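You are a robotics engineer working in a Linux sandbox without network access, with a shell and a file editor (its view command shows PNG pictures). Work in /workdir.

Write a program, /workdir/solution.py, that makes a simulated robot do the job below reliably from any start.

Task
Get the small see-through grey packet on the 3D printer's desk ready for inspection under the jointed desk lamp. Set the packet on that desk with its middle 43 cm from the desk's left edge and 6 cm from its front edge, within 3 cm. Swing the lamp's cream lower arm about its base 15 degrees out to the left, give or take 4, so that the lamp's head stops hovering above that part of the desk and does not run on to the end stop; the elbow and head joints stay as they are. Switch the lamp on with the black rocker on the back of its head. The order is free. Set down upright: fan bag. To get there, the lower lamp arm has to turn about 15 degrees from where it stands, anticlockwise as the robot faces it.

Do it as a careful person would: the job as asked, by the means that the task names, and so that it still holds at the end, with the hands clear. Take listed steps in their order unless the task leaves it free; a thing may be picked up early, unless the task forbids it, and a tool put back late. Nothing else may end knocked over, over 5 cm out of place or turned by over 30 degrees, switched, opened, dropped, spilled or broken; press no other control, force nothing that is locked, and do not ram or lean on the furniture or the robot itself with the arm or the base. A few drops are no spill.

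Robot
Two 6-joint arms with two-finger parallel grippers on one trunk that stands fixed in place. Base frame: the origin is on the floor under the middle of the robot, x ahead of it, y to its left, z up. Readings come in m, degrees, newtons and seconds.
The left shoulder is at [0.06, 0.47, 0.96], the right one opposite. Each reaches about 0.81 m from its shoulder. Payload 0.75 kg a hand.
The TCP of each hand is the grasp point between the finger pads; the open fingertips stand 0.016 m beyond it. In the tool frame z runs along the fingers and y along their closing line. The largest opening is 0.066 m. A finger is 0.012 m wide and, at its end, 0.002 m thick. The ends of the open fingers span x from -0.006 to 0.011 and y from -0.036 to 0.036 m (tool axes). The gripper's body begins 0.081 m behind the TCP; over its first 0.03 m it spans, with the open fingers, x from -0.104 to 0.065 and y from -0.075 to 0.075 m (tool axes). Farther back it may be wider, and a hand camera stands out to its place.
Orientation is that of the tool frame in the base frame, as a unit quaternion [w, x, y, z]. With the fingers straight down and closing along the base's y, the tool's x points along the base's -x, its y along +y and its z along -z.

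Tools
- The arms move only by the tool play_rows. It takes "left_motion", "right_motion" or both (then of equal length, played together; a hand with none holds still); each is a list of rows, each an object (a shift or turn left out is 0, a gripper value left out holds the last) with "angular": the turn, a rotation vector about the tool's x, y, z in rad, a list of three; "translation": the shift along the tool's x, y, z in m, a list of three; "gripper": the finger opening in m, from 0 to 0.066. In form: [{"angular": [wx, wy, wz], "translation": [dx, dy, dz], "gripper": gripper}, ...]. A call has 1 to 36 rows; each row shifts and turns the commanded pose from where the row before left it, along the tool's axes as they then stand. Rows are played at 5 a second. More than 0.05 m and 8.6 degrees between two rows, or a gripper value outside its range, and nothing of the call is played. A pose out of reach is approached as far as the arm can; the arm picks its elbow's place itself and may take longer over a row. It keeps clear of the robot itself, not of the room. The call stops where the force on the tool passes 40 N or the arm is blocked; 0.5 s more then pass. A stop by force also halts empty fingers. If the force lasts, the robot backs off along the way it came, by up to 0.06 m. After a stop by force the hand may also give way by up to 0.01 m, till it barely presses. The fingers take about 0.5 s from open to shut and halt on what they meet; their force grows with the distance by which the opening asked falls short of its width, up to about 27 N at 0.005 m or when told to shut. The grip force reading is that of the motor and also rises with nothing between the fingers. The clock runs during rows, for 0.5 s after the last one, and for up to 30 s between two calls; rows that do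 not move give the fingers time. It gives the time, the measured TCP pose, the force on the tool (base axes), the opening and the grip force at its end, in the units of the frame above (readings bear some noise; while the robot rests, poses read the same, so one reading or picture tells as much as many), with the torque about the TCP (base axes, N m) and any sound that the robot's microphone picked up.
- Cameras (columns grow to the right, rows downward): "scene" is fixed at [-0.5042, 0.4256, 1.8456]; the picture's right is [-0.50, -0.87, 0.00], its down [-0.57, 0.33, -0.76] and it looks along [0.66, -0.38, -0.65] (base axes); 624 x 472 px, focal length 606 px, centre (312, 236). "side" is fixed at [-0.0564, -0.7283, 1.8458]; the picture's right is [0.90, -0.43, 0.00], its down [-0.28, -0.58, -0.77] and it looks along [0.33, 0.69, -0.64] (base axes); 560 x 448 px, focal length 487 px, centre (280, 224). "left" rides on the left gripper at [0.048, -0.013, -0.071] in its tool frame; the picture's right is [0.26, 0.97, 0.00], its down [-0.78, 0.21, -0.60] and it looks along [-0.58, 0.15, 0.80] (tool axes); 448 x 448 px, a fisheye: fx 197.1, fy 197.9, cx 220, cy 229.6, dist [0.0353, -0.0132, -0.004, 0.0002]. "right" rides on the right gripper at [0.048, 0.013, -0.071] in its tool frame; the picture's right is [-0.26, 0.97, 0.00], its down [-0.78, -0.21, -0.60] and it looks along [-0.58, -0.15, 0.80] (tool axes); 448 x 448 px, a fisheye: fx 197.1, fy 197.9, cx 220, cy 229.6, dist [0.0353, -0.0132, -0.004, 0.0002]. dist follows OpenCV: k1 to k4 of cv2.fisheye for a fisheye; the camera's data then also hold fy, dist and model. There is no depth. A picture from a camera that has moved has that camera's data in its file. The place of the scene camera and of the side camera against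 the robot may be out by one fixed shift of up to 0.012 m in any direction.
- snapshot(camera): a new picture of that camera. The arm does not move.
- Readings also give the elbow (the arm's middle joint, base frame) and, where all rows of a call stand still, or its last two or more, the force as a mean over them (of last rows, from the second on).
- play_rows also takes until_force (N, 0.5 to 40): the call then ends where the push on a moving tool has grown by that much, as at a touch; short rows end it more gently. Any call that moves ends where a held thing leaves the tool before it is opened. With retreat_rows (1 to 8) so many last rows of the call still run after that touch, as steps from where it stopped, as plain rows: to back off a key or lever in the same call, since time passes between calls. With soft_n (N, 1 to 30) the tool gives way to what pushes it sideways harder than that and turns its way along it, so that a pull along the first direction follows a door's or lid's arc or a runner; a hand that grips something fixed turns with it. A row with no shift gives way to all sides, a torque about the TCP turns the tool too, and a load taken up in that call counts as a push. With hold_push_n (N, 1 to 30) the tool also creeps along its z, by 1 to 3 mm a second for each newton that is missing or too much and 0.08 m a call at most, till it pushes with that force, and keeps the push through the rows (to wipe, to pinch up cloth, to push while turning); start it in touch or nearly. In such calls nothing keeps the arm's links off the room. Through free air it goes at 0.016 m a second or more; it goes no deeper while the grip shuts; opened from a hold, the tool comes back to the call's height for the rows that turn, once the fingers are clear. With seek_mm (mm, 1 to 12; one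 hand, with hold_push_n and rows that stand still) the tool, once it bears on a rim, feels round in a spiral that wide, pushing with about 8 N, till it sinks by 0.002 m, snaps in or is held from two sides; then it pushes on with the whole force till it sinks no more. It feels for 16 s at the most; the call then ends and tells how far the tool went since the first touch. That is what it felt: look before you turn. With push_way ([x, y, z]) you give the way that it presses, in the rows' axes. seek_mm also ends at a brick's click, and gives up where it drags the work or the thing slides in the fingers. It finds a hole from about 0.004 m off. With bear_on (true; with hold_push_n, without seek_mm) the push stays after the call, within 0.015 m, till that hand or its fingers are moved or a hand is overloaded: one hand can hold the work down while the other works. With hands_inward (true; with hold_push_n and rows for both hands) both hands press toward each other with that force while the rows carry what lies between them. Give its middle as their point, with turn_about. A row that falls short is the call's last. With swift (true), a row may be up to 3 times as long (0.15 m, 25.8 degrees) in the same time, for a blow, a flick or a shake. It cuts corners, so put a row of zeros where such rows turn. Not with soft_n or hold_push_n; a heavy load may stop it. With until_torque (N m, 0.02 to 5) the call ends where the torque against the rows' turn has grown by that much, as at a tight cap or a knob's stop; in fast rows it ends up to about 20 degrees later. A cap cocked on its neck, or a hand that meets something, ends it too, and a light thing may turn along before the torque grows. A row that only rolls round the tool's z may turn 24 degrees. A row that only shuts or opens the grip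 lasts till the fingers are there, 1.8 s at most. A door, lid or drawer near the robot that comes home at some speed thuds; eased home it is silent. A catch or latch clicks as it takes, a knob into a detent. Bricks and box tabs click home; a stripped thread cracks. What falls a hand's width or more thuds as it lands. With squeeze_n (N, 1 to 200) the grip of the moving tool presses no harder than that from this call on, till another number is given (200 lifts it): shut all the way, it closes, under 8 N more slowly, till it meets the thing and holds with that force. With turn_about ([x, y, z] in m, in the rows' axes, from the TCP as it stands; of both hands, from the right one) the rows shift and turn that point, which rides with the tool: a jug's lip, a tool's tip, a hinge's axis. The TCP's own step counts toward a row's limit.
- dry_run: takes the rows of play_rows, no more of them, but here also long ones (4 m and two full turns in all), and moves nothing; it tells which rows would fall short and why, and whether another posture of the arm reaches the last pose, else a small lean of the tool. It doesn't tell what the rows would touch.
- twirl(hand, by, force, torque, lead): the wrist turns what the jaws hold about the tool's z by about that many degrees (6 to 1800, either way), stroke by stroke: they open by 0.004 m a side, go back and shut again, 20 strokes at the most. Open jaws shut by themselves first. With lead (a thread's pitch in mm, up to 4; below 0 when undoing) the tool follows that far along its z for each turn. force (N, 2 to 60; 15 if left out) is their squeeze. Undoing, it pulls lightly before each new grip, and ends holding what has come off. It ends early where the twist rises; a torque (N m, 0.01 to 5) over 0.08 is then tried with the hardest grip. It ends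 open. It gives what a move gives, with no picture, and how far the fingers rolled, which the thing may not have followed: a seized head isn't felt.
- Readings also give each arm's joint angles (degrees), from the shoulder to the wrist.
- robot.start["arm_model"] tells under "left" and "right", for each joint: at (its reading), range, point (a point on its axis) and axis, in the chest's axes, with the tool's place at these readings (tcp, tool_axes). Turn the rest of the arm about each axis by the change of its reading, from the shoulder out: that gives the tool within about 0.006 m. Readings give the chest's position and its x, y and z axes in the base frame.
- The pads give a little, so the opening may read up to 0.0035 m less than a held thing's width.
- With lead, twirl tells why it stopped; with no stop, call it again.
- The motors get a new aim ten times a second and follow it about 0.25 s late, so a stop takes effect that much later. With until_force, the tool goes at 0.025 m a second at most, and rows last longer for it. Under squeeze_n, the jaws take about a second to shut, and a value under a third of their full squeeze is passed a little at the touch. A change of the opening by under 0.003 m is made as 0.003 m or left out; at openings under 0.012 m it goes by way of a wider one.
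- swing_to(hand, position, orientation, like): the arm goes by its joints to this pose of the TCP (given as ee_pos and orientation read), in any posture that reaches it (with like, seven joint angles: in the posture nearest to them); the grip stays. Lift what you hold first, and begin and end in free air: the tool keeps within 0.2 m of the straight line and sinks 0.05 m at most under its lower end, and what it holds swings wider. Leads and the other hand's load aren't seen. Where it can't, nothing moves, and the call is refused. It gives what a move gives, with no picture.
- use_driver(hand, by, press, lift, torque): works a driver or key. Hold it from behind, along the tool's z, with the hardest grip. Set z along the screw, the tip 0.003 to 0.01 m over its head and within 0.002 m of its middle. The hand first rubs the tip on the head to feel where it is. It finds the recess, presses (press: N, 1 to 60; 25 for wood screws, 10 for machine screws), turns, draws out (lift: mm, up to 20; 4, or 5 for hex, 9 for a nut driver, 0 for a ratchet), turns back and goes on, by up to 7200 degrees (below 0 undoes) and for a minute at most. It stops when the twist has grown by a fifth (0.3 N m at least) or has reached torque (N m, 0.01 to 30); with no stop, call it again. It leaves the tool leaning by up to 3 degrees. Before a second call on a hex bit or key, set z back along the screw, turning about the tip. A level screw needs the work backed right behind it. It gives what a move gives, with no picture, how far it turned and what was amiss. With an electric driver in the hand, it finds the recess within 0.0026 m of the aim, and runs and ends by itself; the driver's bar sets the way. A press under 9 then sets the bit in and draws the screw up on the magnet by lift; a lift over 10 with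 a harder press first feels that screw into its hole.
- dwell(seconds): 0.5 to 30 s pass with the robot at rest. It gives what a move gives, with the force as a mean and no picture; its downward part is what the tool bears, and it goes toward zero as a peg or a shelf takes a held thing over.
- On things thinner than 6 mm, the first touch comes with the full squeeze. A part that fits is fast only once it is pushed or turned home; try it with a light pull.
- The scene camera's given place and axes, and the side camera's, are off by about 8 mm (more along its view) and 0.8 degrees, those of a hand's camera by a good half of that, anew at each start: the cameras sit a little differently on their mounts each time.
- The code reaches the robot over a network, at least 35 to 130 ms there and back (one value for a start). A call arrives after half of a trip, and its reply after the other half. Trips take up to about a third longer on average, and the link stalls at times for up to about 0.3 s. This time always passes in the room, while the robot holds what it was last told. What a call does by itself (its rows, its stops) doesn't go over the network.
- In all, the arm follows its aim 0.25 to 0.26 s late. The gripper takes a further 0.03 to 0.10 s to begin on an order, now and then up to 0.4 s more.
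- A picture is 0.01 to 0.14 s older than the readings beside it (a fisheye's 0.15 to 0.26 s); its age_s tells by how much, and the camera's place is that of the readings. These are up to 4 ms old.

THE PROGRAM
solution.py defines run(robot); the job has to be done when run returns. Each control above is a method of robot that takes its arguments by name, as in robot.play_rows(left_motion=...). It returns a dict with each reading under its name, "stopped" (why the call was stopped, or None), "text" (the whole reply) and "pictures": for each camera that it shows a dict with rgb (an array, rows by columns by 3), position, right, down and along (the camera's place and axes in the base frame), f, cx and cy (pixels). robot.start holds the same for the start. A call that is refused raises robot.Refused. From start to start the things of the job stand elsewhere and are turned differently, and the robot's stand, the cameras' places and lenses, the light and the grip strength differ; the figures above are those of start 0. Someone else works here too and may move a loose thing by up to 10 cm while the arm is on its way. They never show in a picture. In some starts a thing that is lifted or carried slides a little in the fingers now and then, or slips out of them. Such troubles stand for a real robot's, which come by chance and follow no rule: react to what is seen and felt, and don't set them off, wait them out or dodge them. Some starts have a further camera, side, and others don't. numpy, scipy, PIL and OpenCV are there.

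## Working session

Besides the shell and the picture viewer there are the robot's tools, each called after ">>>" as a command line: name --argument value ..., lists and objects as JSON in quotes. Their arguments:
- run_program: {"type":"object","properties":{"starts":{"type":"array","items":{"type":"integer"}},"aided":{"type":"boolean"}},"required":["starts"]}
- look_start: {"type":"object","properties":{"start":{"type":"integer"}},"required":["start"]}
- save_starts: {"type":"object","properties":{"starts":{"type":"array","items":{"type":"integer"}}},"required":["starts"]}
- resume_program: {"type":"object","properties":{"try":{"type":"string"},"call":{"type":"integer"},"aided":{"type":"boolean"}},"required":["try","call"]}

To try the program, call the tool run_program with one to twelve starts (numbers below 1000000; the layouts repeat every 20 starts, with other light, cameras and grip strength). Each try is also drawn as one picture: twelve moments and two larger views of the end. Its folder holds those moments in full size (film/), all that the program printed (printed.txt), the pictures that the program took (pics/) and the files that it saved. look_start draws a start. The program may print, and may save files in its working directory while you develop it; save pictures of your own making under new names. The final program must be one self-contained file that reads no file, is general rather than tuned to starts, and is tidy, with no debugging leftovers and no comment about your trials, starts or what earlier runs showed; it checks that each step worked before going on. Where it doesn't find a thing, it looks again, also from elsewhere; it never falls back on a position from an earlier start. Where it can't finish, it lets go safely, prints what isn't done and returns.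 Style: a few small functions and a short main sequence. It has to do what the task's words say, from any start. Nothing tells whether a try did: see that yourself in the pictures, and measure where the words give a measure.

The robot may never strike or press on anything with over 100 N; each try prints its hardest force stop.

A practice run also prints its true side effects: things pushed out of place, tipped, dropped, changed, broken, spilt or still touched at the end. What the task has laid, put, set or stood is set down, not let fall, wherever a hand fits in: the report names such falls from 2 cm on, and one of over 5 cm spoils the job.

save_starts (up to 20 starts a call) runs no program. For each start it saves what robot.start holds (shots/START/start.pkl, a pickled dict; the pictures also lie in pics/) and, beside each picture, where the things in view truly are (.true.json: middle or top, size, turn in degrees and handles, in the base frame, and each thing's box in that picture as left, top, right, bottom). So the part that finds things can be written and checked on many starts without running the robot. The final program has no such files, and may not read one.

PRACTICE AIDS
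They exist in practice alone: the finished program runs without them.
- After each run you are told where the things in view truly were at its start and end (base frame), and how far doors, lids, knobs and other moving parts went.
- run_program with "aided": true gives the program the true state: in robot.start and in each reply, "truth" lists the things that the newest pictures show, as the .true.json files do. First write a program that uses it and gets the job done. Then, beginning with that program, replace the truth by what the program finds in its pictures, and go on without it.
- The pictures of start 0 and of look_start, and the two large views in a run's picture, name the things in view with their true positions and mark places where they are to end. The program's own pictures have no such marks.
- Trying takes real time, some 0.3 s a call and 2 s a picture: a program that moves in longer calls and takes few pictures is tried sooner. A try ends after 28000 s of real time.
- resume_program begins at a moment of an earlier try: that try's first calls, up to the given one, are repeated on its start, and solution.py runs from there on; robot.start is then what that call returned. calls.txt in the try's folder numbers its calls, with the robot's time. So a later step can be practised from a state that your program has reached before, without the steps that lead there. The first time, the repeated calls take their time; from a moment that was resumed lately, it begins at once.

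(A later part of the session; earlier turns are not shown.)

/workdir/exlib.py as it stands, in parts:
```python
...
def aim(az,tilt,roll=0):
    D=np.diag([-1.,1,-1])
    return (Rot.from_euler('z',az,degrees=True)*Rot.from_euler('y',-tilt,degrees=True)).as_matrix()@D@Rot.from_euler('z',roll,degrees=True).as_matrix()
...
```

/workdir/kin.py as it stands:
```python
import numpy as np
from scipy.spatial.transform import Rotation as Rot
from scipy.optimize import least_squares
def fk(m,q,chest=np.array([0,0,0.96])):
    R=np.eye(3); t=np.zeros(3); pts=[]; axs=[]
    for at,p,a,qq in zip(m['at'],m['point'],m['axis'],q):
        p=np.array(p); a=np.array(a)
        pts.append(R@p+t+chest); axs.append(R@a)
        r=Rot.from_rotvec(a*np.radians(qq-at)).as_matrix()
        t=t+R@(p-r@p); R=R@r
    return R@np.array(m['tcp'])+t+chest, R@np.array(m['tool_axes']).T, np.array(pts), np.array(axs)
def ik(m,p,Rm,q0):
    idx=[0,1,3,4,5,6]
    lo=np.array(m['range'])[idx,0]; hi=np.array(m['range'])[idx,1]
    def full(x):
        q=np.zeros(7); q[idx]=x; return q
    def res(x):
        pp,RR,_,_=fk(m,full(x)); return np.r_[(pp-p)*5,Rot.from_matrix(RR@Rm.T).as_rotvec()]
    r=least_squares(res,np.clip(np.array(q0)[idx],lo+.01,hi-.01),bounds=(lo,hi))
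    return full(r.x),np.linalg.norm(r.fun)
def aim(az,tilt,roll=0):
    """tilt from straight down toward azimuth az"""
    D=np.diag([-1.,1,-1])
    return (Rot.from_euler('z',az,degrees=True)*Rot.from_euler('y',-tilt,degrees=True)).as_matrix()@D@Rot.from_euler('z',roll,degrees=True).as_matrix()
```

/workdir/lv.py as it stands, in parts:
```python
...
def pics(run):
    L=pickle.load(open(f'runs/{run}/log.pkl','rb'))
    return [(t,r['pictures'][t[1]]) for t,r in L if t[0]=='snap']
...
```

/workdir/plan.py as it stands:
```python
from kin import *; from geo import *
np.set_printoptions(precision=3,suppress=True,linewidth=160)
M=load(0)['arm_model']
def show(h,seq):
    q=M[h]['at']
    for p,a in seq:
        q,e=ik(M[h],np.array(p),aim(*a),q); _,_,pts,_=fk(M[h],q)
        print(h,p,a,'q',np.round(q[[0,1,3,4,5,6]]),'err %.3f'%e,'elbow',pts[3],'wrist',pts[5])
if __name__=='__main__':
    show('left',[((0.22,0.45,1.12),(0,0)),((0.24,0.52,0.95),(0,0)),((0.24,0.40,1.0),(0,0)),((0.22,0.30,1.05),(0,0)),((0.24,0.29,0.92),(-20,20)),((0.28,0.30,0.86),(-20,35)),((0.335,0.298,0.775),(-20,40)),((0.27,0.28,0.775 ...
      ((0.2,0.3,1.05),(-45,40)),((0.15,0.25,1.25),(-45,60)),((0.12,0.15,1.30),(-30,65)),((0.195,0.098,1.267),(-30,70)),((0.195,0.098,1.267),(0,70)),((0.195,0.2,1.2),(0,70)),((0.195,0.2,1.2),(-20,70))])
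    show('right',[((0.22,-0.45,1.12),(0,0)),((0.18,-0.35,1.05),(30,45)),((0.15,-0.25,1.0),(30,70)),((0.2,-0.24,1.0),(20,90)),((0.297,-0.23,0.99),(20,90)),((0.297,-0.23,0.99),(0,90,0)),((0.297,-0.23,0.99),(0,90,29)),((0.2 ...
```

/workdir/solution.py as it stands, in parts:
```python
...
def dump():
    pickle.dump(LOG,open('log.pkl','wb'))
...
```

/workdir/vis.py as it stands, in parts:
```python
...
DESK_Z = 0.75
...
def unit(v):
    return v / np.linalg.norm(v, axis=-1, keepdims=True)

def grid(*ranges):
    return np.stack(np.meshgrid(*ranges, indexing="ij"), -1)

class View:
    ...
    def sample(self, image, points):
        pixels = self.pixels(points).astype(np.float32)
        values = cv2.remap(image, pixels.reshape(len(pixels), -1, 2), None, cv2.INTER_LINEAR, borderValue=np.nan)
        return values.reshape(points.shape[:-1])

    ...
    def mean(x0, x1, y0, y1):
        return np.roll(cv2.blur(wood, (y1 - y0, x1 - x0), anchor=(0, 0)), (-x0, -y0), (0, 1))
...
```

View /workdir/view/a.png

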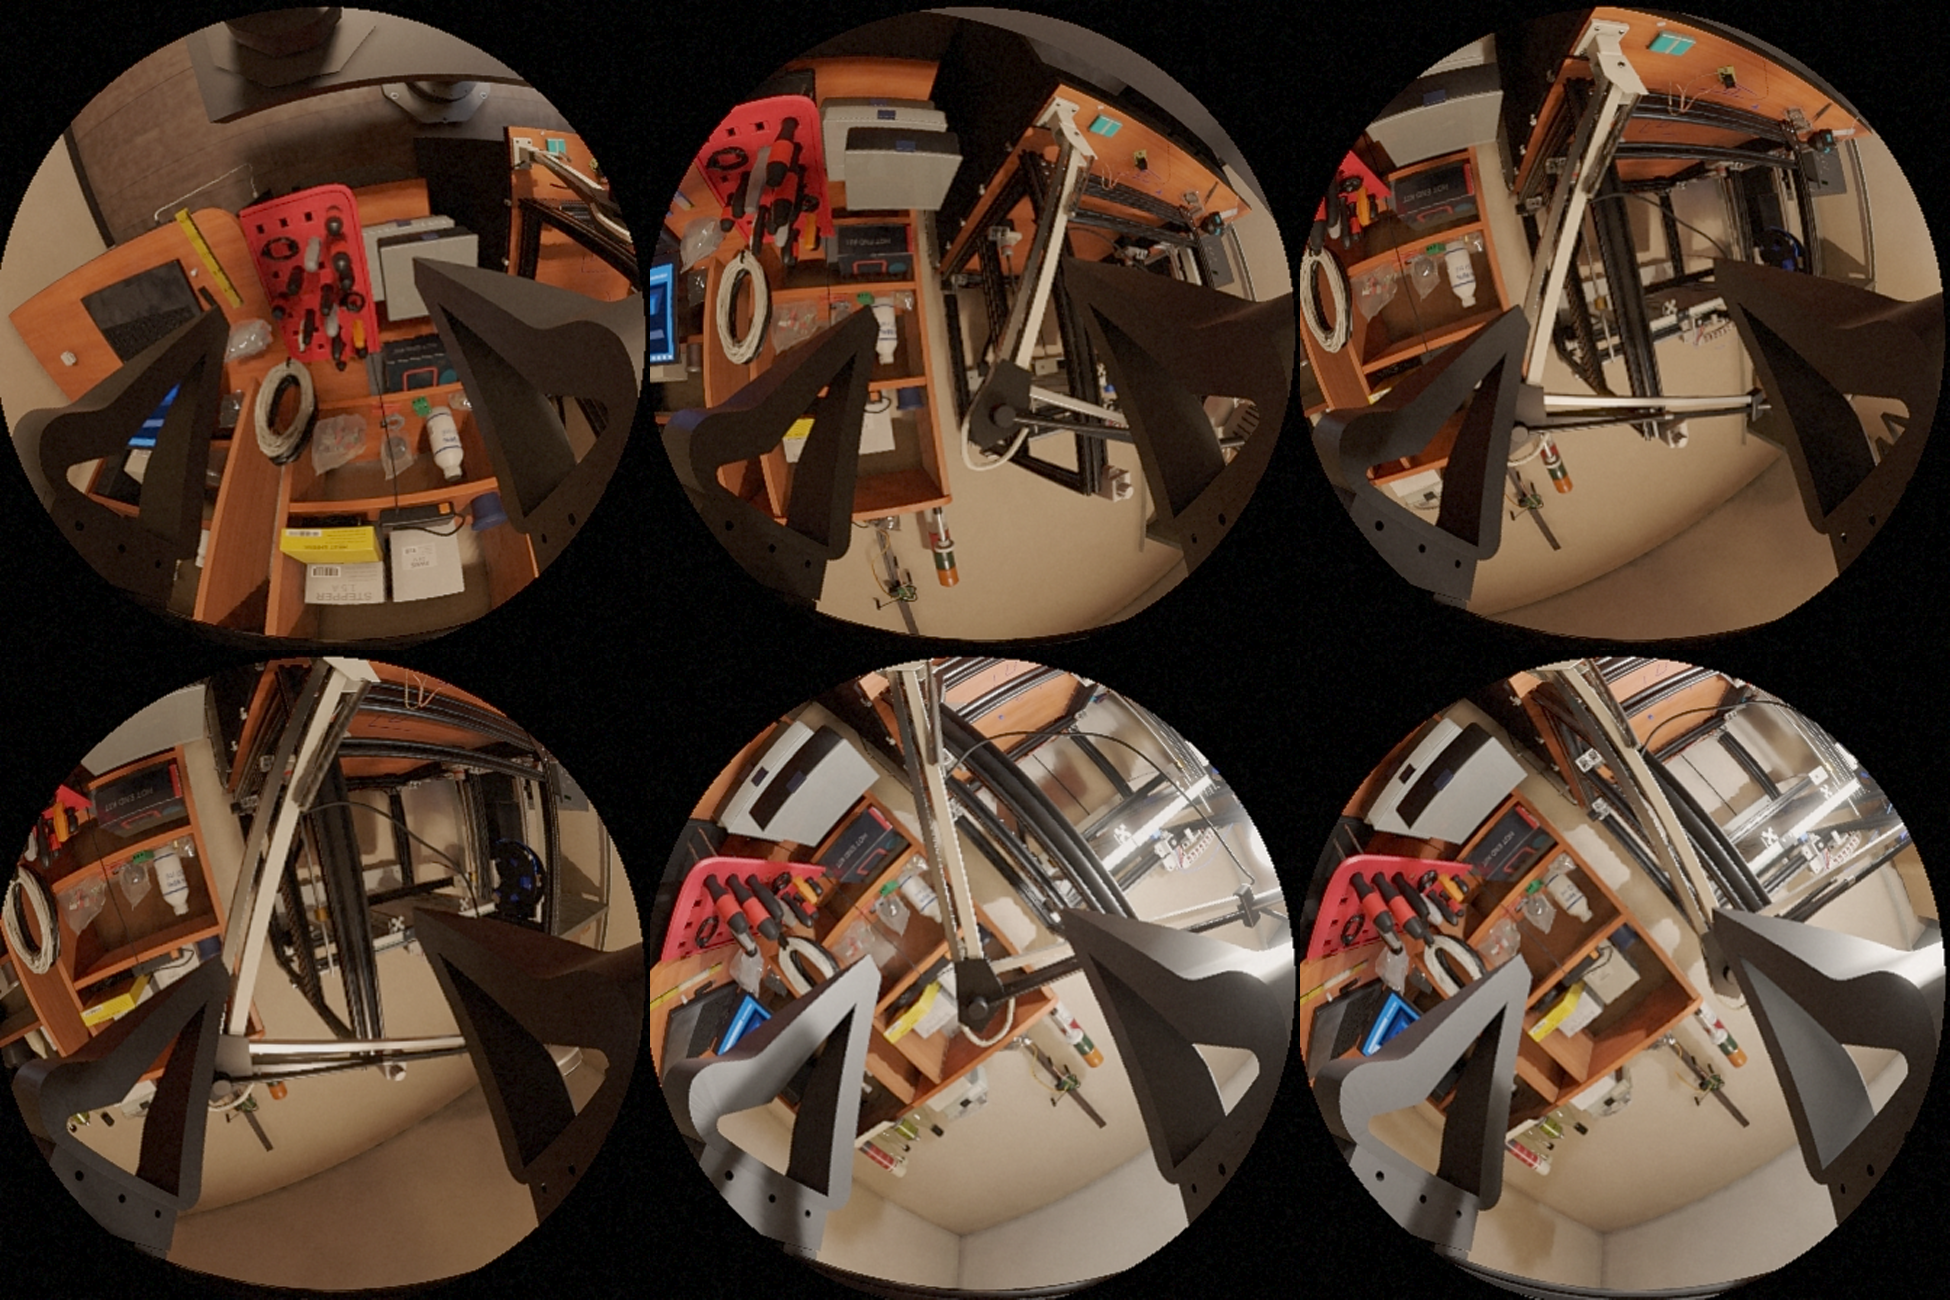

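```bash
cd /workdir && cat > p2.py <<'E'
from plan import *
print(np.array(M['left']['range'])[[0,1,3,4,5,6]].tolist())
def rx(a): return Rot.from_euler('x',a,degrees=True).as_matrix()
def path(h,seq,n=6):
    q=M[h]['at']; p0,R0,_,_=fk(M[h],q)
    for p,R,tag in seq:
        w=Rot.from_matrix(R0.T@R).as_rotvec(); worst=0; Q=[]
        for k in range(1,n+1):
            q,e=ik(M[h],p0+(np.array(p)-p0)*k/n,R0@Rot.from_rotvec(w*k/n).as_matrix(),q); worst=max(worst,e); Q.append(q)
        _,_,pts,_=fk(M[h],q); Q=np.array(Q)
        print(h,tag,np.array(p),'q',np.round(q[[0,1,3,4,5,6]]),'worst %.3f'%worst,'q5',Q[:,5].min().round(),Q[:,5].max().round(),'elbow',pts[3],'wrist',pts[5])
        p0,R0=np.array(p),R
if __name__=='__main__':
  for sh in ([0,0,0],[0.05,0.05,0]):
    sh=np.array(sh); sw=np.array([0.196,0.211,1.193])+sh
    for tilt in (45,55):
        A=rx(-15)@aim(0,tilt); z=A[:,2]
        path('left',[(sh+(0.24,0.28,0.95),aim(10,20),'survey'),((0.15,0.38,1.1),aim(0,20),'park'),(sw-0.13*z,A,'look'),(sw-0.05*z,A,'near'),(sw-0.01*z,A,'press')])
    path('right',[(sh+(0.18,-0.35,1.05),aim(30,45),'v1'),(sh+(0.17,-0.15,1.05),aim(0,45),'v2'),(sh+(0.2,-0.255,1.04),rx(29)@aim(0,70),'pre'),(sh+(0.297,-0.24,1.0),rx(29)@aim(0,70),'at')])
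E
python3 p2.py
```

```text
[[-175.0, 175.0], [-104.0, 70.0], [2.0, 178.0], [-175.0, 175.0], [-105.0, 126.0], [-175.0, 175.0]]
left survey [0.24 0.28 0.95] q [ 61. -19. 134. -22.  60.  81.] worst 0.000 q5 60.0 100.0 elbow [0.04  0.506 1.263] wrist [0.173 0.268 1.138]
left park [0.15 0.38 1.1 ] q [ 76. -50. 123. -20. 102.  71.] worst 0.000 q5 66.0 102.0 elbow [0.015 0.658 1.197] wrist [0.082 0.38  1.288]
left look [0.104 0.235 1.282] q [116. -18.  77. -54. 119.  94.] worst 0.000 q5 106.0 119.0 elbow [0.076 0.502 1.264] wrist [-0.037  0.271  1.418]
left near [0.161 0.22  1.227] q [101. -23.  93. -48. 101.  93.] worst 0.000 q5 101.0 116.0 elbow [0.072 0.533 1.259] wrist [0.019 0.257 1.364]
left press [0.189 0.213 1.2  ] q [ 93. -24.  99. -46.  92.  92.] worst 0.000 q5 92.0 100.0 elbow [0.064 0.539 1.258] wrist [0.048 0.249 1.336]
left survey [0.24 0.28 0.95] q [ 61. -19. 134. -22.  60.  81.] worst 0.000 q5 60.0 100.0 elbow [0.04  0.506 1.263] wrist [0.173 0.268 1.138]
left park [0.15 0.38 1.1 ] q [ 76. -50. 123. -20. 102.  71.] worst 0.000 q5 66.0 102.0 elbow [0.015 0.658 1.197] wrist [0.082 0.38  1.288]
left look [0.09  0.23  1.265] q [123. -17.  85. -63. 120. 101.] worst 0.000 q5 107.0 120.0 elbow [0.076 0.495 1.264] wrist [-0.074  0.26   1.376]
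left near [0.155 0.218 1.221] q [107. -22.  99. -58. 103. 100.] worst 0.000 q5 103.0 117.0 elbow [0.077 0.527 1.26 ] wrist [-0.009  0.248  1.331]
left press [0.188 0.212 1.199] q [ 99. -24. 104. -57.  94.  99.] worst 0.000 q5 94.0 102.0 elbow [0.07  0.534 1.259] wrist [0.024 0.242 1.309]
right v1 [ 0.18 -0.35  1.05] q [ 93. -65. 145. -40.  78.  63.] worst 0.000 q5 70.0 100.0 elbow [ 0.071 -0.716  1.141] wrist [ 0.058 -0.421  1.191]
right v2 [ 0.17 -0.15  1.05] q [ 96.  -5. 110. -45.  84. 104.] worst 0.000 q5 76.0 84.0 elbow [ 0.057 -0.44   1.264] wrist [ 0.029 -0.15   1.191]
right pre [ 0.2   -0.255  1.04 ] q [105. -24. 146. -73.  85. 152.] worst 0.000 q5 80.0 85.0 elbow [ 0.077 -0.534  1.259] wrist [ 0.012 -0.288  1.1  ]
right at [ 0.297 -0.24   1.   ] q [ 76. -14. 147. -93.  61. 161.] worst 0.000 q5 61.0 80.0 elbow [ 0.056 -0.485  1.265] wrist [ 0.109 -0.273  1.06 ]
left survey [0.29 0.33 0.95] q [ 43. -21. 135. -19.  55.  63.] worst 0.000 q5 55.0 99.0 elbow [0.023 0.505 1.262] wrist [0.223 0.318 1.138]
left park [0.15 0.38 1.1 ] q [ 76. -50. 123. -20. 102.  71.] worst 0.000 q5 62.0 102.0 elbow [0.015 0.658 1.197] wrist [0.082 0.38  1.288]
left look [0.154 0.285 1.282] q [108. -29.  85. -53. 114.  86.] worst 0.000 q5 105.0 114.0 elbow [0.088 0.559 1.251] wrist [0.013 0.321 1.418]
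left near [0.211 0.27  1.227] q [ 87. -33.  99. -44.  94.  82.] worst 0.000 q5 94.0 111.0 elbow [0.054 0.582 1.245] wrist [0.069 0.307 1.364]
left press [0.239 0.263 1.2  ] q [ 78. -33. 105. -41.  84.  79.] worst 0.000 q5 84.0 92.0 elbow [0.036 0.578 1.245] wrist [0.098 0.299 1.336]
left survey [0.29 0.33 0.95] q [ 43. -21. 135. -19.  55.  63.] worst 0.000 q5 55.0 99.0 elbow [0.023 0.505 1.262] wrist [0.223 0.318 1.138]
left park [0.15 0.38 1.1 ] q [ 76. -50. 123. -20. 102.  71.] worst 0.000 q5 62.0 102.0 elbow [0.015 0.658 1.197] wrist [0.082 0.38  1.288]
left look [0.14  0.28  1.265] q [118. -29.  94. -63. 117.  96.] worst 0.000 q5 106.0 117.0 elbow [0.103 0.552 1.252] wrist [-0.024  0.31   1.376]
left near [0.205 0.268 1.221] q [ 96. -33. 106. -57.  96.  92.] worst 0.000 q5 96.0 114.0 elbow [0.072 0.583 1.244] wrist [0.041 0.298 1.331]
left press [0.238 0.262 1.199] q [ 85. -33. 111. -54.  85.  89.] worst 0.000 q5 85.0 94.0 elbow [0.051 0.584 1.244] wrist [0.074 0.292 1.309]
right v1 [ 0.23 -0.3   1.05] q [ 64. -50. 141. -30.  53.  45.] worst 0.000 q5 53.0 99.0 elbow [-0.022 -0.641  1.2  ] wrist [ 0.108 -0.371  1.191]
right v2 [ 0.22 -0.1   1.05] q [ 87.   3.  99. -46.  79.  97.] worst 0.000 q5 57.0 79.0 elbow [ 0.064 -0.393  1.256] wrist [ 0.079 -0.1    1.191]
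right pre [ 0.25  -0.205  1.04 ] q [ 89. -15. 138. -81.  72. 151.] worst 0.000 q5 70.0 76.0 elbow [ 0.06  -0.488  1.265] wrist [ 0.062 -0.238  1.1  ]
right at [ 0.347 -0.19   1.   ] q [ 68.  -3. 135. -98.  55. 161.] worst 0.000 q5 55.0 68.0 elbow [ 0.077 -0.428  1.263] wrist [ 0.159 -0.223  1.06 ]
```

```bash
cd /workdir && cat >> vis.py <<'E'

def slant(lean):
    return Rotation.from_rotvec(np.multiply.outer(lean, X), degrees=True).as_matrix()

def find_bar(view, corner, dbg=False):
    light = cv2.GaussianBlur(np.log(view.rgb.min(2) + 10), (0, 0), 0.7)
    feet = corner + grid([0.05], np.arange(-0.9, -0.65, 0.002), [0.052]).reshape(-1, 3)
    frames = slant(np.arange(0, 45, 0.5))
    line = feet[:, None, None] + frames[:, None, :, 2] * np.linspace(0.05, 0.29, 17)[:, None]
    a, b, c, d = (view.sample(light, line + shift * frames[:, None, :, 1]) for shift in (-0.009, -0.0025, 0.0025, 0.009))
    score = np.nan_to_num(np.minimum(b - a, 0.6) + np.minimum(c - d, 0.6)).mean(2)
    i, j = np.unravel_index(score.argmax(), score.shape)
    if dbg:
        s2 = score.copy(); s2[max(0,i-8):i+9, max(0,j-8):j+9] = 0; print('   foot', feet[i], 'lean', j * .5, score[i, j], s2.max())
    return unit(np.cross(feet[i] - view.position, frames[j, :, 2])), score[i, j]

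def cross_bars(views, normals):
    normals = np.array(normals)
    offsets = [n @ v.position for n, v in zip(normals, views)]
    low, high = (np.linalg.solve(np.vstack([normals, Z]), offsets + [DESK_Z + h]) for h in (0.052, 0.3))
    return low, high, np.degrees(np.arctan2(low[1] - high[1], high[2] - low[2]))
E
cat > t8.py <<'E'
from vis import *; import geo, lv, time
np.set_printoptions(precision=3,suppress=True,linewidth=170)
P=lv.pics('003_start0'); P2=lv.pics('002_start0'); tc=np.array([0.25,0.65,0.75])
V=[View(p) for p in (P2[13][1],P2[14][1],P2[15][1],P[28][1],P[29][1],P[39][1],P[38][1])]
N=[]
for v in V:
    t=time.time(); N.append(find_bar(v,tc,True)[0]); print(v.position,time.time()-t)
for i,j in ((0,1),(0,2),(0,3)): print(cross_bars([V[i],V[j]],[N[i],N[j]]))
E
python3 t8.py
```

```text
   foot [ 0.3   -0.122  0.802] lean 29.0 1.1876546 0.8324242
[ 0.1   -0.379  1.067] 0.06883358955383301
   foot [ 0.3   -0.126  0.802] lean 28.5 1.1687858 0.5033952
[ 0.073 -0.28   0.98 ] 0.06314277648925781
   foot [ 0.3   -0.13   0.802] lean 29.0 1.1203598 0.52872753
[ 0.122 -0.257  0.963] 0.06380534172058105
   foot [ 0.3   -0.13   0.802] lean 28.5 0.88499975 0.60560876
[ 0.073 -0.243  1.037] 0.06262993812561035
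   foot [ 0.3   -0.1    0.802] lean 34.0 0.5545695 0.5544364
[ 0.157 -0.227  1.011] 0.06254363059997559
   foot [ 0.3   -0.128  0.802] lean 12.5 1.0882044 0.5536926
[ 0.072 -0.241  1.033] 0.06219959259033203
   foot [ 0.3   -0.122  0.802] lean 13.5 0.7534205 0.5873627
[ 0.12  -0.175  1.032] 0.0617220401763916
(array([ 0.287, -0.129,  0.802]), array([ 0.296, -0.262,  1.05 ]), np.float64(28.072543225763788))
(array([ 0.276, -0.135,  0.802]), array([ 0.276, -0.273,  1.05 ]), np.float64(29.000000000000004))
(array([ 0.287, -0.129,  0.802]), array([ 0.292, -0.264,  1.05 ]), np.float64(28.552249441921973))
```

```bash
cd /workdir && cat > core.py <<'E'
"""Sets the packet on the printer's desk, swings the desk lamp over it and switches the lamp on."""
import cv2
import numpy as np
from scipy.spatial.transform import Rotation

X, Y, Z = np.eye(3)
DESK_Z = 0.75
FREE_DEPTH = 0.125                      # bare wood between the desk's front edge and the printer
PACKET_RADIUS = 0.023
GOAL = np.array([0.06, -0.43, PACKET_RADIUS])   # from the desk's front left corner
SWING = 15.0
PIVOT_HEIGHT = 0.052                    # the lamp's base joint above the desk
BAR_GRIP = np.array([0, -0.007, 0.23])  # middle of the lower arm's two bars, in that arm's axes
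ROCKER = np.array([-0.103, 0.423, 0.297])       # the rocker, in the lower arm's axes
OPEN = 0.066
FINGER_LENGTH = 0.016
LEFT_FINGERS = [[(0, 165), (170, 160), (160, 215), (95, 448), (0, 448)],
                [(270, 192), (448, 235), (448, 448), (295, 448)]]


class Failed(Exception):
    """A step could not be finished."""


def unit(vectors):
    return vectors / np.linalg.norm(vectors, axis=-1, keepdims=True)


def grid(*ranges):
    return np.stack(np.meshgrid(*ranges, indexing="ij"), -1)


def turn(axis, degrees):
    return Rotation.from_rotvec(np.multiply.outer(degrees, axis), degrees=True).as_matrix()


def pointing(tilt, heading=0):
    """Tool axes with the fingers tilted from straight down toward a heading, closing sideways."""
    return turn(Z, heading) @ turn(Y, 180 - tilt)


class View:
    """A hand camera's fisheye picture, with the camera's axes levelled on the room's edges."""

    def __init__(self, picture):
        self.rgb = picture["rgb"].astype(np.float32)
        self.position = np.array(picture["position"])
        self.axes = np.array([picture[key] for key in ("right", "down", "along")])
        self.focal = np.array([picture["f"], picture["fy"]])
        self.centre = np.array([picture["cx"], picture["cy"]])
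        self.dist = np.append(picture["dist"][::-1], 1.0)
        self.skew = self.find_skew()
        self.axes = self.axes @ self.skew.T

    def rays(self, pixels):
        flat = (pixels - self.centre) / self.focal
        angle = bent = np.linalg.norm(flat, axis=-1, keepdims=True)
        for _ in range(8):
            angle = bent / np.polyval(self.dist, angle ** 2)
        return np.concatenate([unit(flat) * np.sin(angle), np.cos(angle)], -1) @ self.axes

    def sample(self, image, points):
        """The image's values where these points of the room show; NaN outside the lens."""
        local = (points - self.position) @ self.axes.T
        off_axis = np.linalg.norm(local[..., :2], axis=-1, keepdims=True) + 1e-9
        angle = np.arctan2(off_axis, local[..., 2:])
        bent = angle * np.polyval(self.dist, angle ** 2)
        pixels = (self.centre + self.focal * bent * local[..., :2] / off_axis).astype(np.float32)
        values = cv2.remap(image, pixels.reshape(len(pixels), -1, 2), None, cv2.INTER_LINEAR)
        return np.where(bent[..., 0] * self.focal[0] < 215, values.reshape(points.shape[:-1]), np.nan)

    def find_skew(self):
        """The turn that sets most straight edges in the picture parallel to the room's axes."""
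        grey = (255 * (self.rgb.mean(2) / 255) ** 0.6).astype(np.uint8)
        grey = cv2.resize(grey, None, fx=2, fy=2, interpolation=cv2.INTER_CUBIC)
        ends = cv2.createLineSegmentDetector().detect(grey)[0].reshape(-1, 2, 2) / 2 - 0.25
        length = np.linalg.norm(ends[:, 0] - ends[:, 1], axis=1)
        inside = (np.linalg.norm(ends - self.centre, axis=2) < 212) & (ends[..., 1] < 395)
        keep = (length > 10) & inside.all(1)
        rays, length = self.rays(ends[keep]), length[keep]
        normals = unit(np.cross(rays[:, 0], rays[:, 1]))
        guesses = Rotation.from_rotvec(grid(*[range(-9, 10)] * 3).reshape(-1, 3), degrees=True).as_matrix()
        misses = np.abs(guesses @ normals.T).min(1)
        skew = guesses[(np.exp(-(misses / 0.018) ** 2) @ length).argmax()]
        spread = np.hypot(0.003, 0.3 / length)
        for _ in range(10):
            turned = normals @ skew.T
            axis = np.eye(3)[np.abs(turned).argmin(1)]
            miss = (turned * axis).sum(1)
            weight = 1 / spread / (1 + (miss / spread / 2) ** 2)
            step = np.linalg.lstsq(np.cross(turned, axis) * weight[:, None], -miss * weight, rcond=None)[0]
            skew = Rotation.from_rotvec(step).as_matrix() @ skew
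        return skew


class Hand:
    """One arm. Its poses are the readings, turned about its camera by the skew last seen."""

    def __init__(self, robot, side):
        self.robot, self.side, self.reply = robot, side, robot.start
        self.skew = np.eye(3)
        position, axes = self.reading()
        self.camera = (robot.start["pictures"][side]["position"] - position) @ axes

    def read(self, name):
        return self.reply[f"{self.side}_{name}"]

    def reading(self):
        return np.array(self.read("ee_pos")), Rotation.from_quat(np.roll(self.read("orientation"), -1)).as_matrix()

    def pose(self):
        position, axes = self.reading()
        return position + (axes - self.skew @ axes) @ self.camera, self.skew @ axes

    def play(self, rows, **options):
        self.reply = self.robot.play_rows(**{f"{self.side}_motion": rows}, **options)
        return not self.reply["stopped"]

    def move(self, position, axes, step=0.03, **options):
        """Goes straight from the measured pose to this one; False if it was stopped on the way."""
        start, start_axes = self.reading()
        end_axes = self.skew.T @ axes
        shift = position + (axes - end_axes) @ self.camera - start
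        swing = Rotation.from_matrix(start_axes.T @ end_axes).as_rotvec()
        count = int(min(33, max(np.linalg.norm(shift) / step, np.linalg.norm(swing) / 0.12))) + 1
        rows = [{"angular": list(swing / count),
                 "translation": list(shift / count @ start_axes @ Rotation.from_rotvec(swing * k / count).as_matrix())}
                for k in range(count)]
        return self.play(rows + [{"translation": [0, 0, 0]}] * 2, **options)

    def grip(self, opening, force=200):
        self.play([{"gripper": opening}] * 3, squeeze_n=force)
        return self.read("gripper_width")

    def look(self):
        view = View(self.robot.snapshot(camera=self.side)["pictures"][self.side])
        self.skew = view.skew
        return view


def find_corner(view):
    """The desk's front left corner, where its red wood ends in both directions, or None."""
    cell = 0.002
    ground = grid(np.arange(0.1, 0.6, cell), np.arange(0.1, 1.0, cell), [DESK_Z])[:, :, 0]
    wood = np.nan_to_num(view.sample(view.rgb[..., 0] - view.rgb[..., 2], ground))

    def mean(x0, x1, y0, y1):
        return np.roll(cv2.blur(wood, (y1 - y0, x1 - x0), anchor=(0, 0)), (-x0, -y0), (0, 1))

    front = mean(0, 5, -120, 0) - mean(-5, 0, -120, 0)
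    left = mean(0, 40, -5, 0) - mean(0, 40, 0, 5)
    score = np.sqrt(front.clip(0) * left.clip(0)) / np.percentile(wood, 90)
    best = np.unravel_index(score.argmax(), score.shape)
    note("corner", ground[best] - [cell / 2, cell / 2, 0], score[best])
    return ground[best] - [cell / 2, cell / 2, 0] if score[best] > 0.3 else None


def find_packet(view, corner):
    """The middle of the round grey thing with bare wood all about it, or None."""
    red = cv2.GaussianBlur(np.log((view.rgb[..., 0] + 4) / (view.rgb[..., 2] + 4)), (0, 0), 1)
    cv2.fillPoly(red, [np.array(finger) for finger in LEFT_FINGERS], np.nan)
    places = grid(np.arange(0, FREE_DEPTH - 0.012, 0.002), -np.arange(0.21, 0.62, 0.002), [PACKET_RADIUS])
    places = corner + places.reshape(-1, 3)
    sight = unit(places - view.position)[:, None]
    across, angles = unit(np.cross(sight, X)), np.arange(16)[:, None] * np.pi / 8
    spokes = across * np.cos(angles) + np.cross(sight, across) * np.sin(angles)
    radii = np.array([7, 12, 16, 19, 21, 26, 30, 34]) / 1000
    points = places[:, None, None] + radii[:, None, None] * spokes[:, None]
    values = view.sample(red, points)
    rays = points - view.position
    depth = view.position[0] - corner[0] + rays[..., 0] * (DESK_Z - view.position[2]) / rays[..., 2]
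    over_wood = np.isfinite(values) & (depth > 0) & (depth < FREE_DEPTH)
    grey = np.nan_to_num(np.clip((np.median(values[over_wood]) - values - 0.1) / 0.3, 0, 1), nan=1)
    inner = radii < PACKET_RADIUS
    score = (2 * (grey - 1) + over_wood)[:, inner].mean((1, 2)) - (grey * over_wood)[:, ~inner].mean((1, 2))
    note("packet", places[score.argmax()], score.max(), score[np.linalg.norm(places - places[score.argmax()], axis=1) > 0.03].max())
    return places[score.argmax()] if score.max() > 0.2 else None


def find_stripe(view, corner):
    """Normal of the plane through the camera and the cream bar over the desk's right end, or None."""
    light = cv2.GaussianBlur(np.log(view.rgb.min(2) + 10), (0, 0), 0.7)
    feet = corner + grid([0.05], np.arange(-0.9, -0.65, 0.002), [PIVOT_HEIGHT]).reshape(-1, 3)
    frames = turn(X, np.arange(0, 45, 0.5))[:, None]
    lines = feet[:, None, None] + frames[..., 2] * np.linspace(0.05, 0.29, 17)[:, None]
    right, right_in, left_in, left = (view.sample(light, lines + offset * frames[..., 1])
                                      for offset in (-0.009, -0.0025, 0.0025, 0.009))
    score = np.nan_to_num(np.minimum(right_in - right, 0.6) + np.minimum(left_in - left, 0.6)).mean(2)
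    foot, frame = np.unravel_index(score.argmax(), score.shape)
    s2 = score.copy(); s2[max(0, foot - 8):foot + 9, max(0, frame - 8):frame + 9] = 0; note("stripe", feet[foot], frame / 2, score.max(), s2.max())
    return unit(np.cross(feet[foot] - view.position, frames[frame, 0, :, 2])) if score.max() > 0.6 else None


def survey_desk(hand):
    """The desk's corner and the packet, seen from above in one picture."""
    for position in ([0.22, 0.47, 1.10], [0.22, 0.40, 1.05], [0.25, 0.50, 1.05]):
        hand.move(position, pointing(20))
        view = hand.look()
        corner = find_corner(view)
        packet = None if corner is None else find_packet(view, corner)
        if packet is not None:
            break
    return corner, packet


def grasp_axes(packet, corner):
    """Tilted the more, the nearer the packet is to the printer, which keeps the hand off its frame."""
    return pointing(np.clip(450 * (packet[0] - corner[0]), 15, 45), 12)


def pick_packet(hand, corner, packet):
    """Closes in on the packet, looking anew at each stage; True if it is held in the end."""
    axes = grasp_axes(packet, corner)
    hand.move(packet + [-0.08, 0.02, 0.18], pointing(20, 12))
    for distance in (0.10, 0.06, 0.04):
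        hand.move(packet - distance * axes[:, 2], axes, 0.02)
        seen = find_packet(hand.look(), corner)
        if seen is None or np.linalg.norm(seen - packet) > 0.025:
            return False
        packet = seen
    hand.move(packet - 0.02 * axes[:, 2], axes, 0.01)
    hand.move(packet - 0.002 * axes[:, 2], axes, 0.01)
    hand.look()
    return hand.grip(0, 12) > 0.025


def carry_packet(hand, goal):
    """Carries the packet just clear of the desk and lowers it at the goal."""
    start, axes = hand.pose()
    end = np.append(goal[:2], start[2])
    lift = 0.015 * Z
    for point in (start + lift, start + lift, (start + end) / 2 + lift, end + lift, end + lift / 2, end):
        hand.move(point, axes, 0.008)
        hand.look()
        if hand.read("gripper_width") < 0.02:
            return


def withdraw(hand, distance):
    """Lets go and backs away along the fingers."""
    hand.grip(OPEN)
    position, axes = hand.pose()
    for part in (0.3, 1):
        hand.move(position - part * distance * axes[:, 2], axes, 0.015)


def place_packet(hand):
    for _ in range(4):
        corner, packet = survey_desk(hand)
        if packet is None:
            raise Failed("the packet was not found")
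        if np.linalg.norm(packet - corner - GOAL) < 0.015:
            return corner
        if pick_packet(hand, corner, packet):
            carry_packet(hand, corner + GOAL)
        withdraw(hand, 0.1)
        hand.move(hand.pose()[0] * [0, 1, 0] + [corner[0] - 0.02, 0, 0.96], pointing(20, 12))
    raise Failed("the packet is not at its place")


def survey_lamp(hand, corner):
    """The lamp's base joint and its lower arm's lean to the right, from two views of the bar."""
    normals, offsets = [], []
    for place, heading in (([-0.07, -1.0, 0.3], 30), ([-0.08, -0.8, 0.3], 0)):
        hand.move(corner + place, pointing(45, heading))
        view = hand.look()
        normals.append(find_stripe(view, corner))
        offsets.append(normals[-1] @ view.position)
    foot, top = (np.linalg.solve(normals + [Z], offsets + [DESK_Z + h]) for h in (PIVOT_HEIGHT, 0.27))
    lean = np.degrees(np.arctan2(foot[1] - top[1], top[2] - foot[2]))
    note("lamp", foot, top, lean)
    return np.append(top[0], foot[1:]), lean


def swing_lamp(hand, corner):
    pivot, lean = survey_lamp(hand, corner)

    def on_bar(angle, distance=0.0):
        axes = turn(X, angle) @ pointing(70)
        return pivot + turn(X, angle) @ BAR_GRIP - distance * axes[:, 2], axes

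    hand.move(*on_bar(lean, 0.11))
    hand.look()
    for distance in (0.06, 0.03, 0):
        hand.move(*on_bar(lean, distance), 0.015)
    hand.look()
    hand.grip(0, 15)
    for angle in np.linspace(lean, lean - SWING, 6)[1:]:
        hand.move(*on_bar(angle), 0.005)
    hand.look()
    withdraw(hand, 0.11)
    return survey_lamp(hand, corner)


def switch_on(hand, pivot, lean):
    frame = turn(X, lean - 29)
    rocker = pivot + turn(X, lean) @ ROCKER
    axes = frame @ pointing(50)
    note("rocker guess", rocker)
    hand.move(rocker - 0.12 * axes[:, 2], axes)
    hand.look()
    for distance in (0.09, 0.07, 0.055):
        hand.move(rocker - distance * axes[:, 2], axes)
        hand.look()
    hand.grip(0)
    hand.look()


def run(robot):
    left, right = Hand(robot, "left"), Hand(robot, "right")
    corner = place_packet(left)
    pivot, lean = swing_lamp(right, corner)
    switch_on(left, pivot, lean)
E
cat > dev.py <<'E'


# ---- development wrapper ----
import pickle as _pk, traceback as _tb
np.set_printoptions(precision=4, suppress=True, linewidth=200)
_LOG = []; _TR = {}; _N = [0]
def note(*a):
    print('   #', *[np.round(x, 4) if not isinstance(x, str) else x for x in a])
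def _tell(r):
    out = []
    for t in r.get('truth') or []:
        if t['name'] in ('fan bag', 'lower lamp arm', 'upper lamp arm', 'desk lamp head', 'desk lamp switch'):
            v = {k: t[k] for k in (('centre', 'tilt', 'yaw') if t['name'] == 'fan bag' else ('pivot', 'now') if t['name'] in ('lower lamp arm', 'desk lamp switch') else ('now',))}
            if _TR.get(t['name']) != v: _TR[t['name']] = v; out.append(f"{t['name']} {list(v.values())}")
    if out: print('      TRUTH', '; '.join(out))
class _Rec:
    def __init__(s, robot): s.r = robot; s.start = robot.start; s.Refused = robot.Refused; _LOG.append((('start', '', ''), robot.start)); _tell(robot.start)
    def play_rows(s, **k):
        r = s.r.play_rows(**k); _N[0] += 1; _LOG.append((('move', '', str(_N[0])), r)); return r
    def snapshot(s, camera):
        r = s.r.snapshot(camera=camera); _N[0] += 1; _LOG.append((('snap', camera, str(_N[0])), r))
        print(f'{_N[0]:3d} snap', camera, sum(1 for t, _ in _LOG if t[0] == 'snap') - 1); _tell(r); return r
    def __getattr__(s, n): return getattr(s.r, n)
_move, _grip, _look = Hand.move, Hand.grip, Hand.look
def _extra(h): return [l for l in h.reply['text'].split('\n') if l and not l.startswith(('left', 'right', 'chest', 'time'))]
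def _mv(h, position, axes, *a, **k):
    ok = _move(h, position, axes, *a, **k); p, A = h.pose()
    print(f'{_N[0]:3d} {h.side[0]} to', np.round(position, 3), 'err', ((p - position) * 1000).round(1), 'rot %.1f' % np.degrees(Rotation.from_matrix(A @ axes.T).magnitude()),
          'q', np.round(h.reply[h.side + '_joint angles']).astype(int)[[0, 1, 3, 4, 5, 6]], 'F', np.round(h.read('contact_force')), 'w', h.read('gripper_width'), 't', h.reply['time'], h.reply['stopped'] or '', _extra(h) or '')
    _tell(h.reply); return ok
def _gr(h, *a, **k):
    w = _grip(h, *a, **k); print(f'{_N[0]:3d} {h.side[0]} grip', a, w, h.read('finger_force'), h.pose()[0], h.reply['stopped'] or '', _extra(h) or ''); _tell(h.reply); return w
def _lk(h):
    v = _look(h); print('      skew', Rotation.from_matrix(v.skew).as_rotvec(degrees=True).round(1), 'tcp', h.pose()[0]); return v
Hand.move, Hand.grip, Hand.look = _mv, _gr, _lk
_run = run
def run(robot):
    try: _run(_Rec(robot))
    except Exception: print(_tb.format_exc())
    finally: _pk.dump(_LOG, open('log.pkl', 'wb'))
E
cat core.py dev.py > solution.py
python3 - <<'E'
import core, kin, numpy as np
print(np.abs(core.pointing(35,12)-kin.aim(12,35)).max())
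print(core.turn(core.X,29)@core.ROCKER, core.turn(core.X,-29)@np.array([-0.102,0.226,0.465]))
E
```

```text
3.3306690738754696e-16
[-0.103       0.22597568  0.46483652] [-0.102       0.42310053  0.29713119]
```

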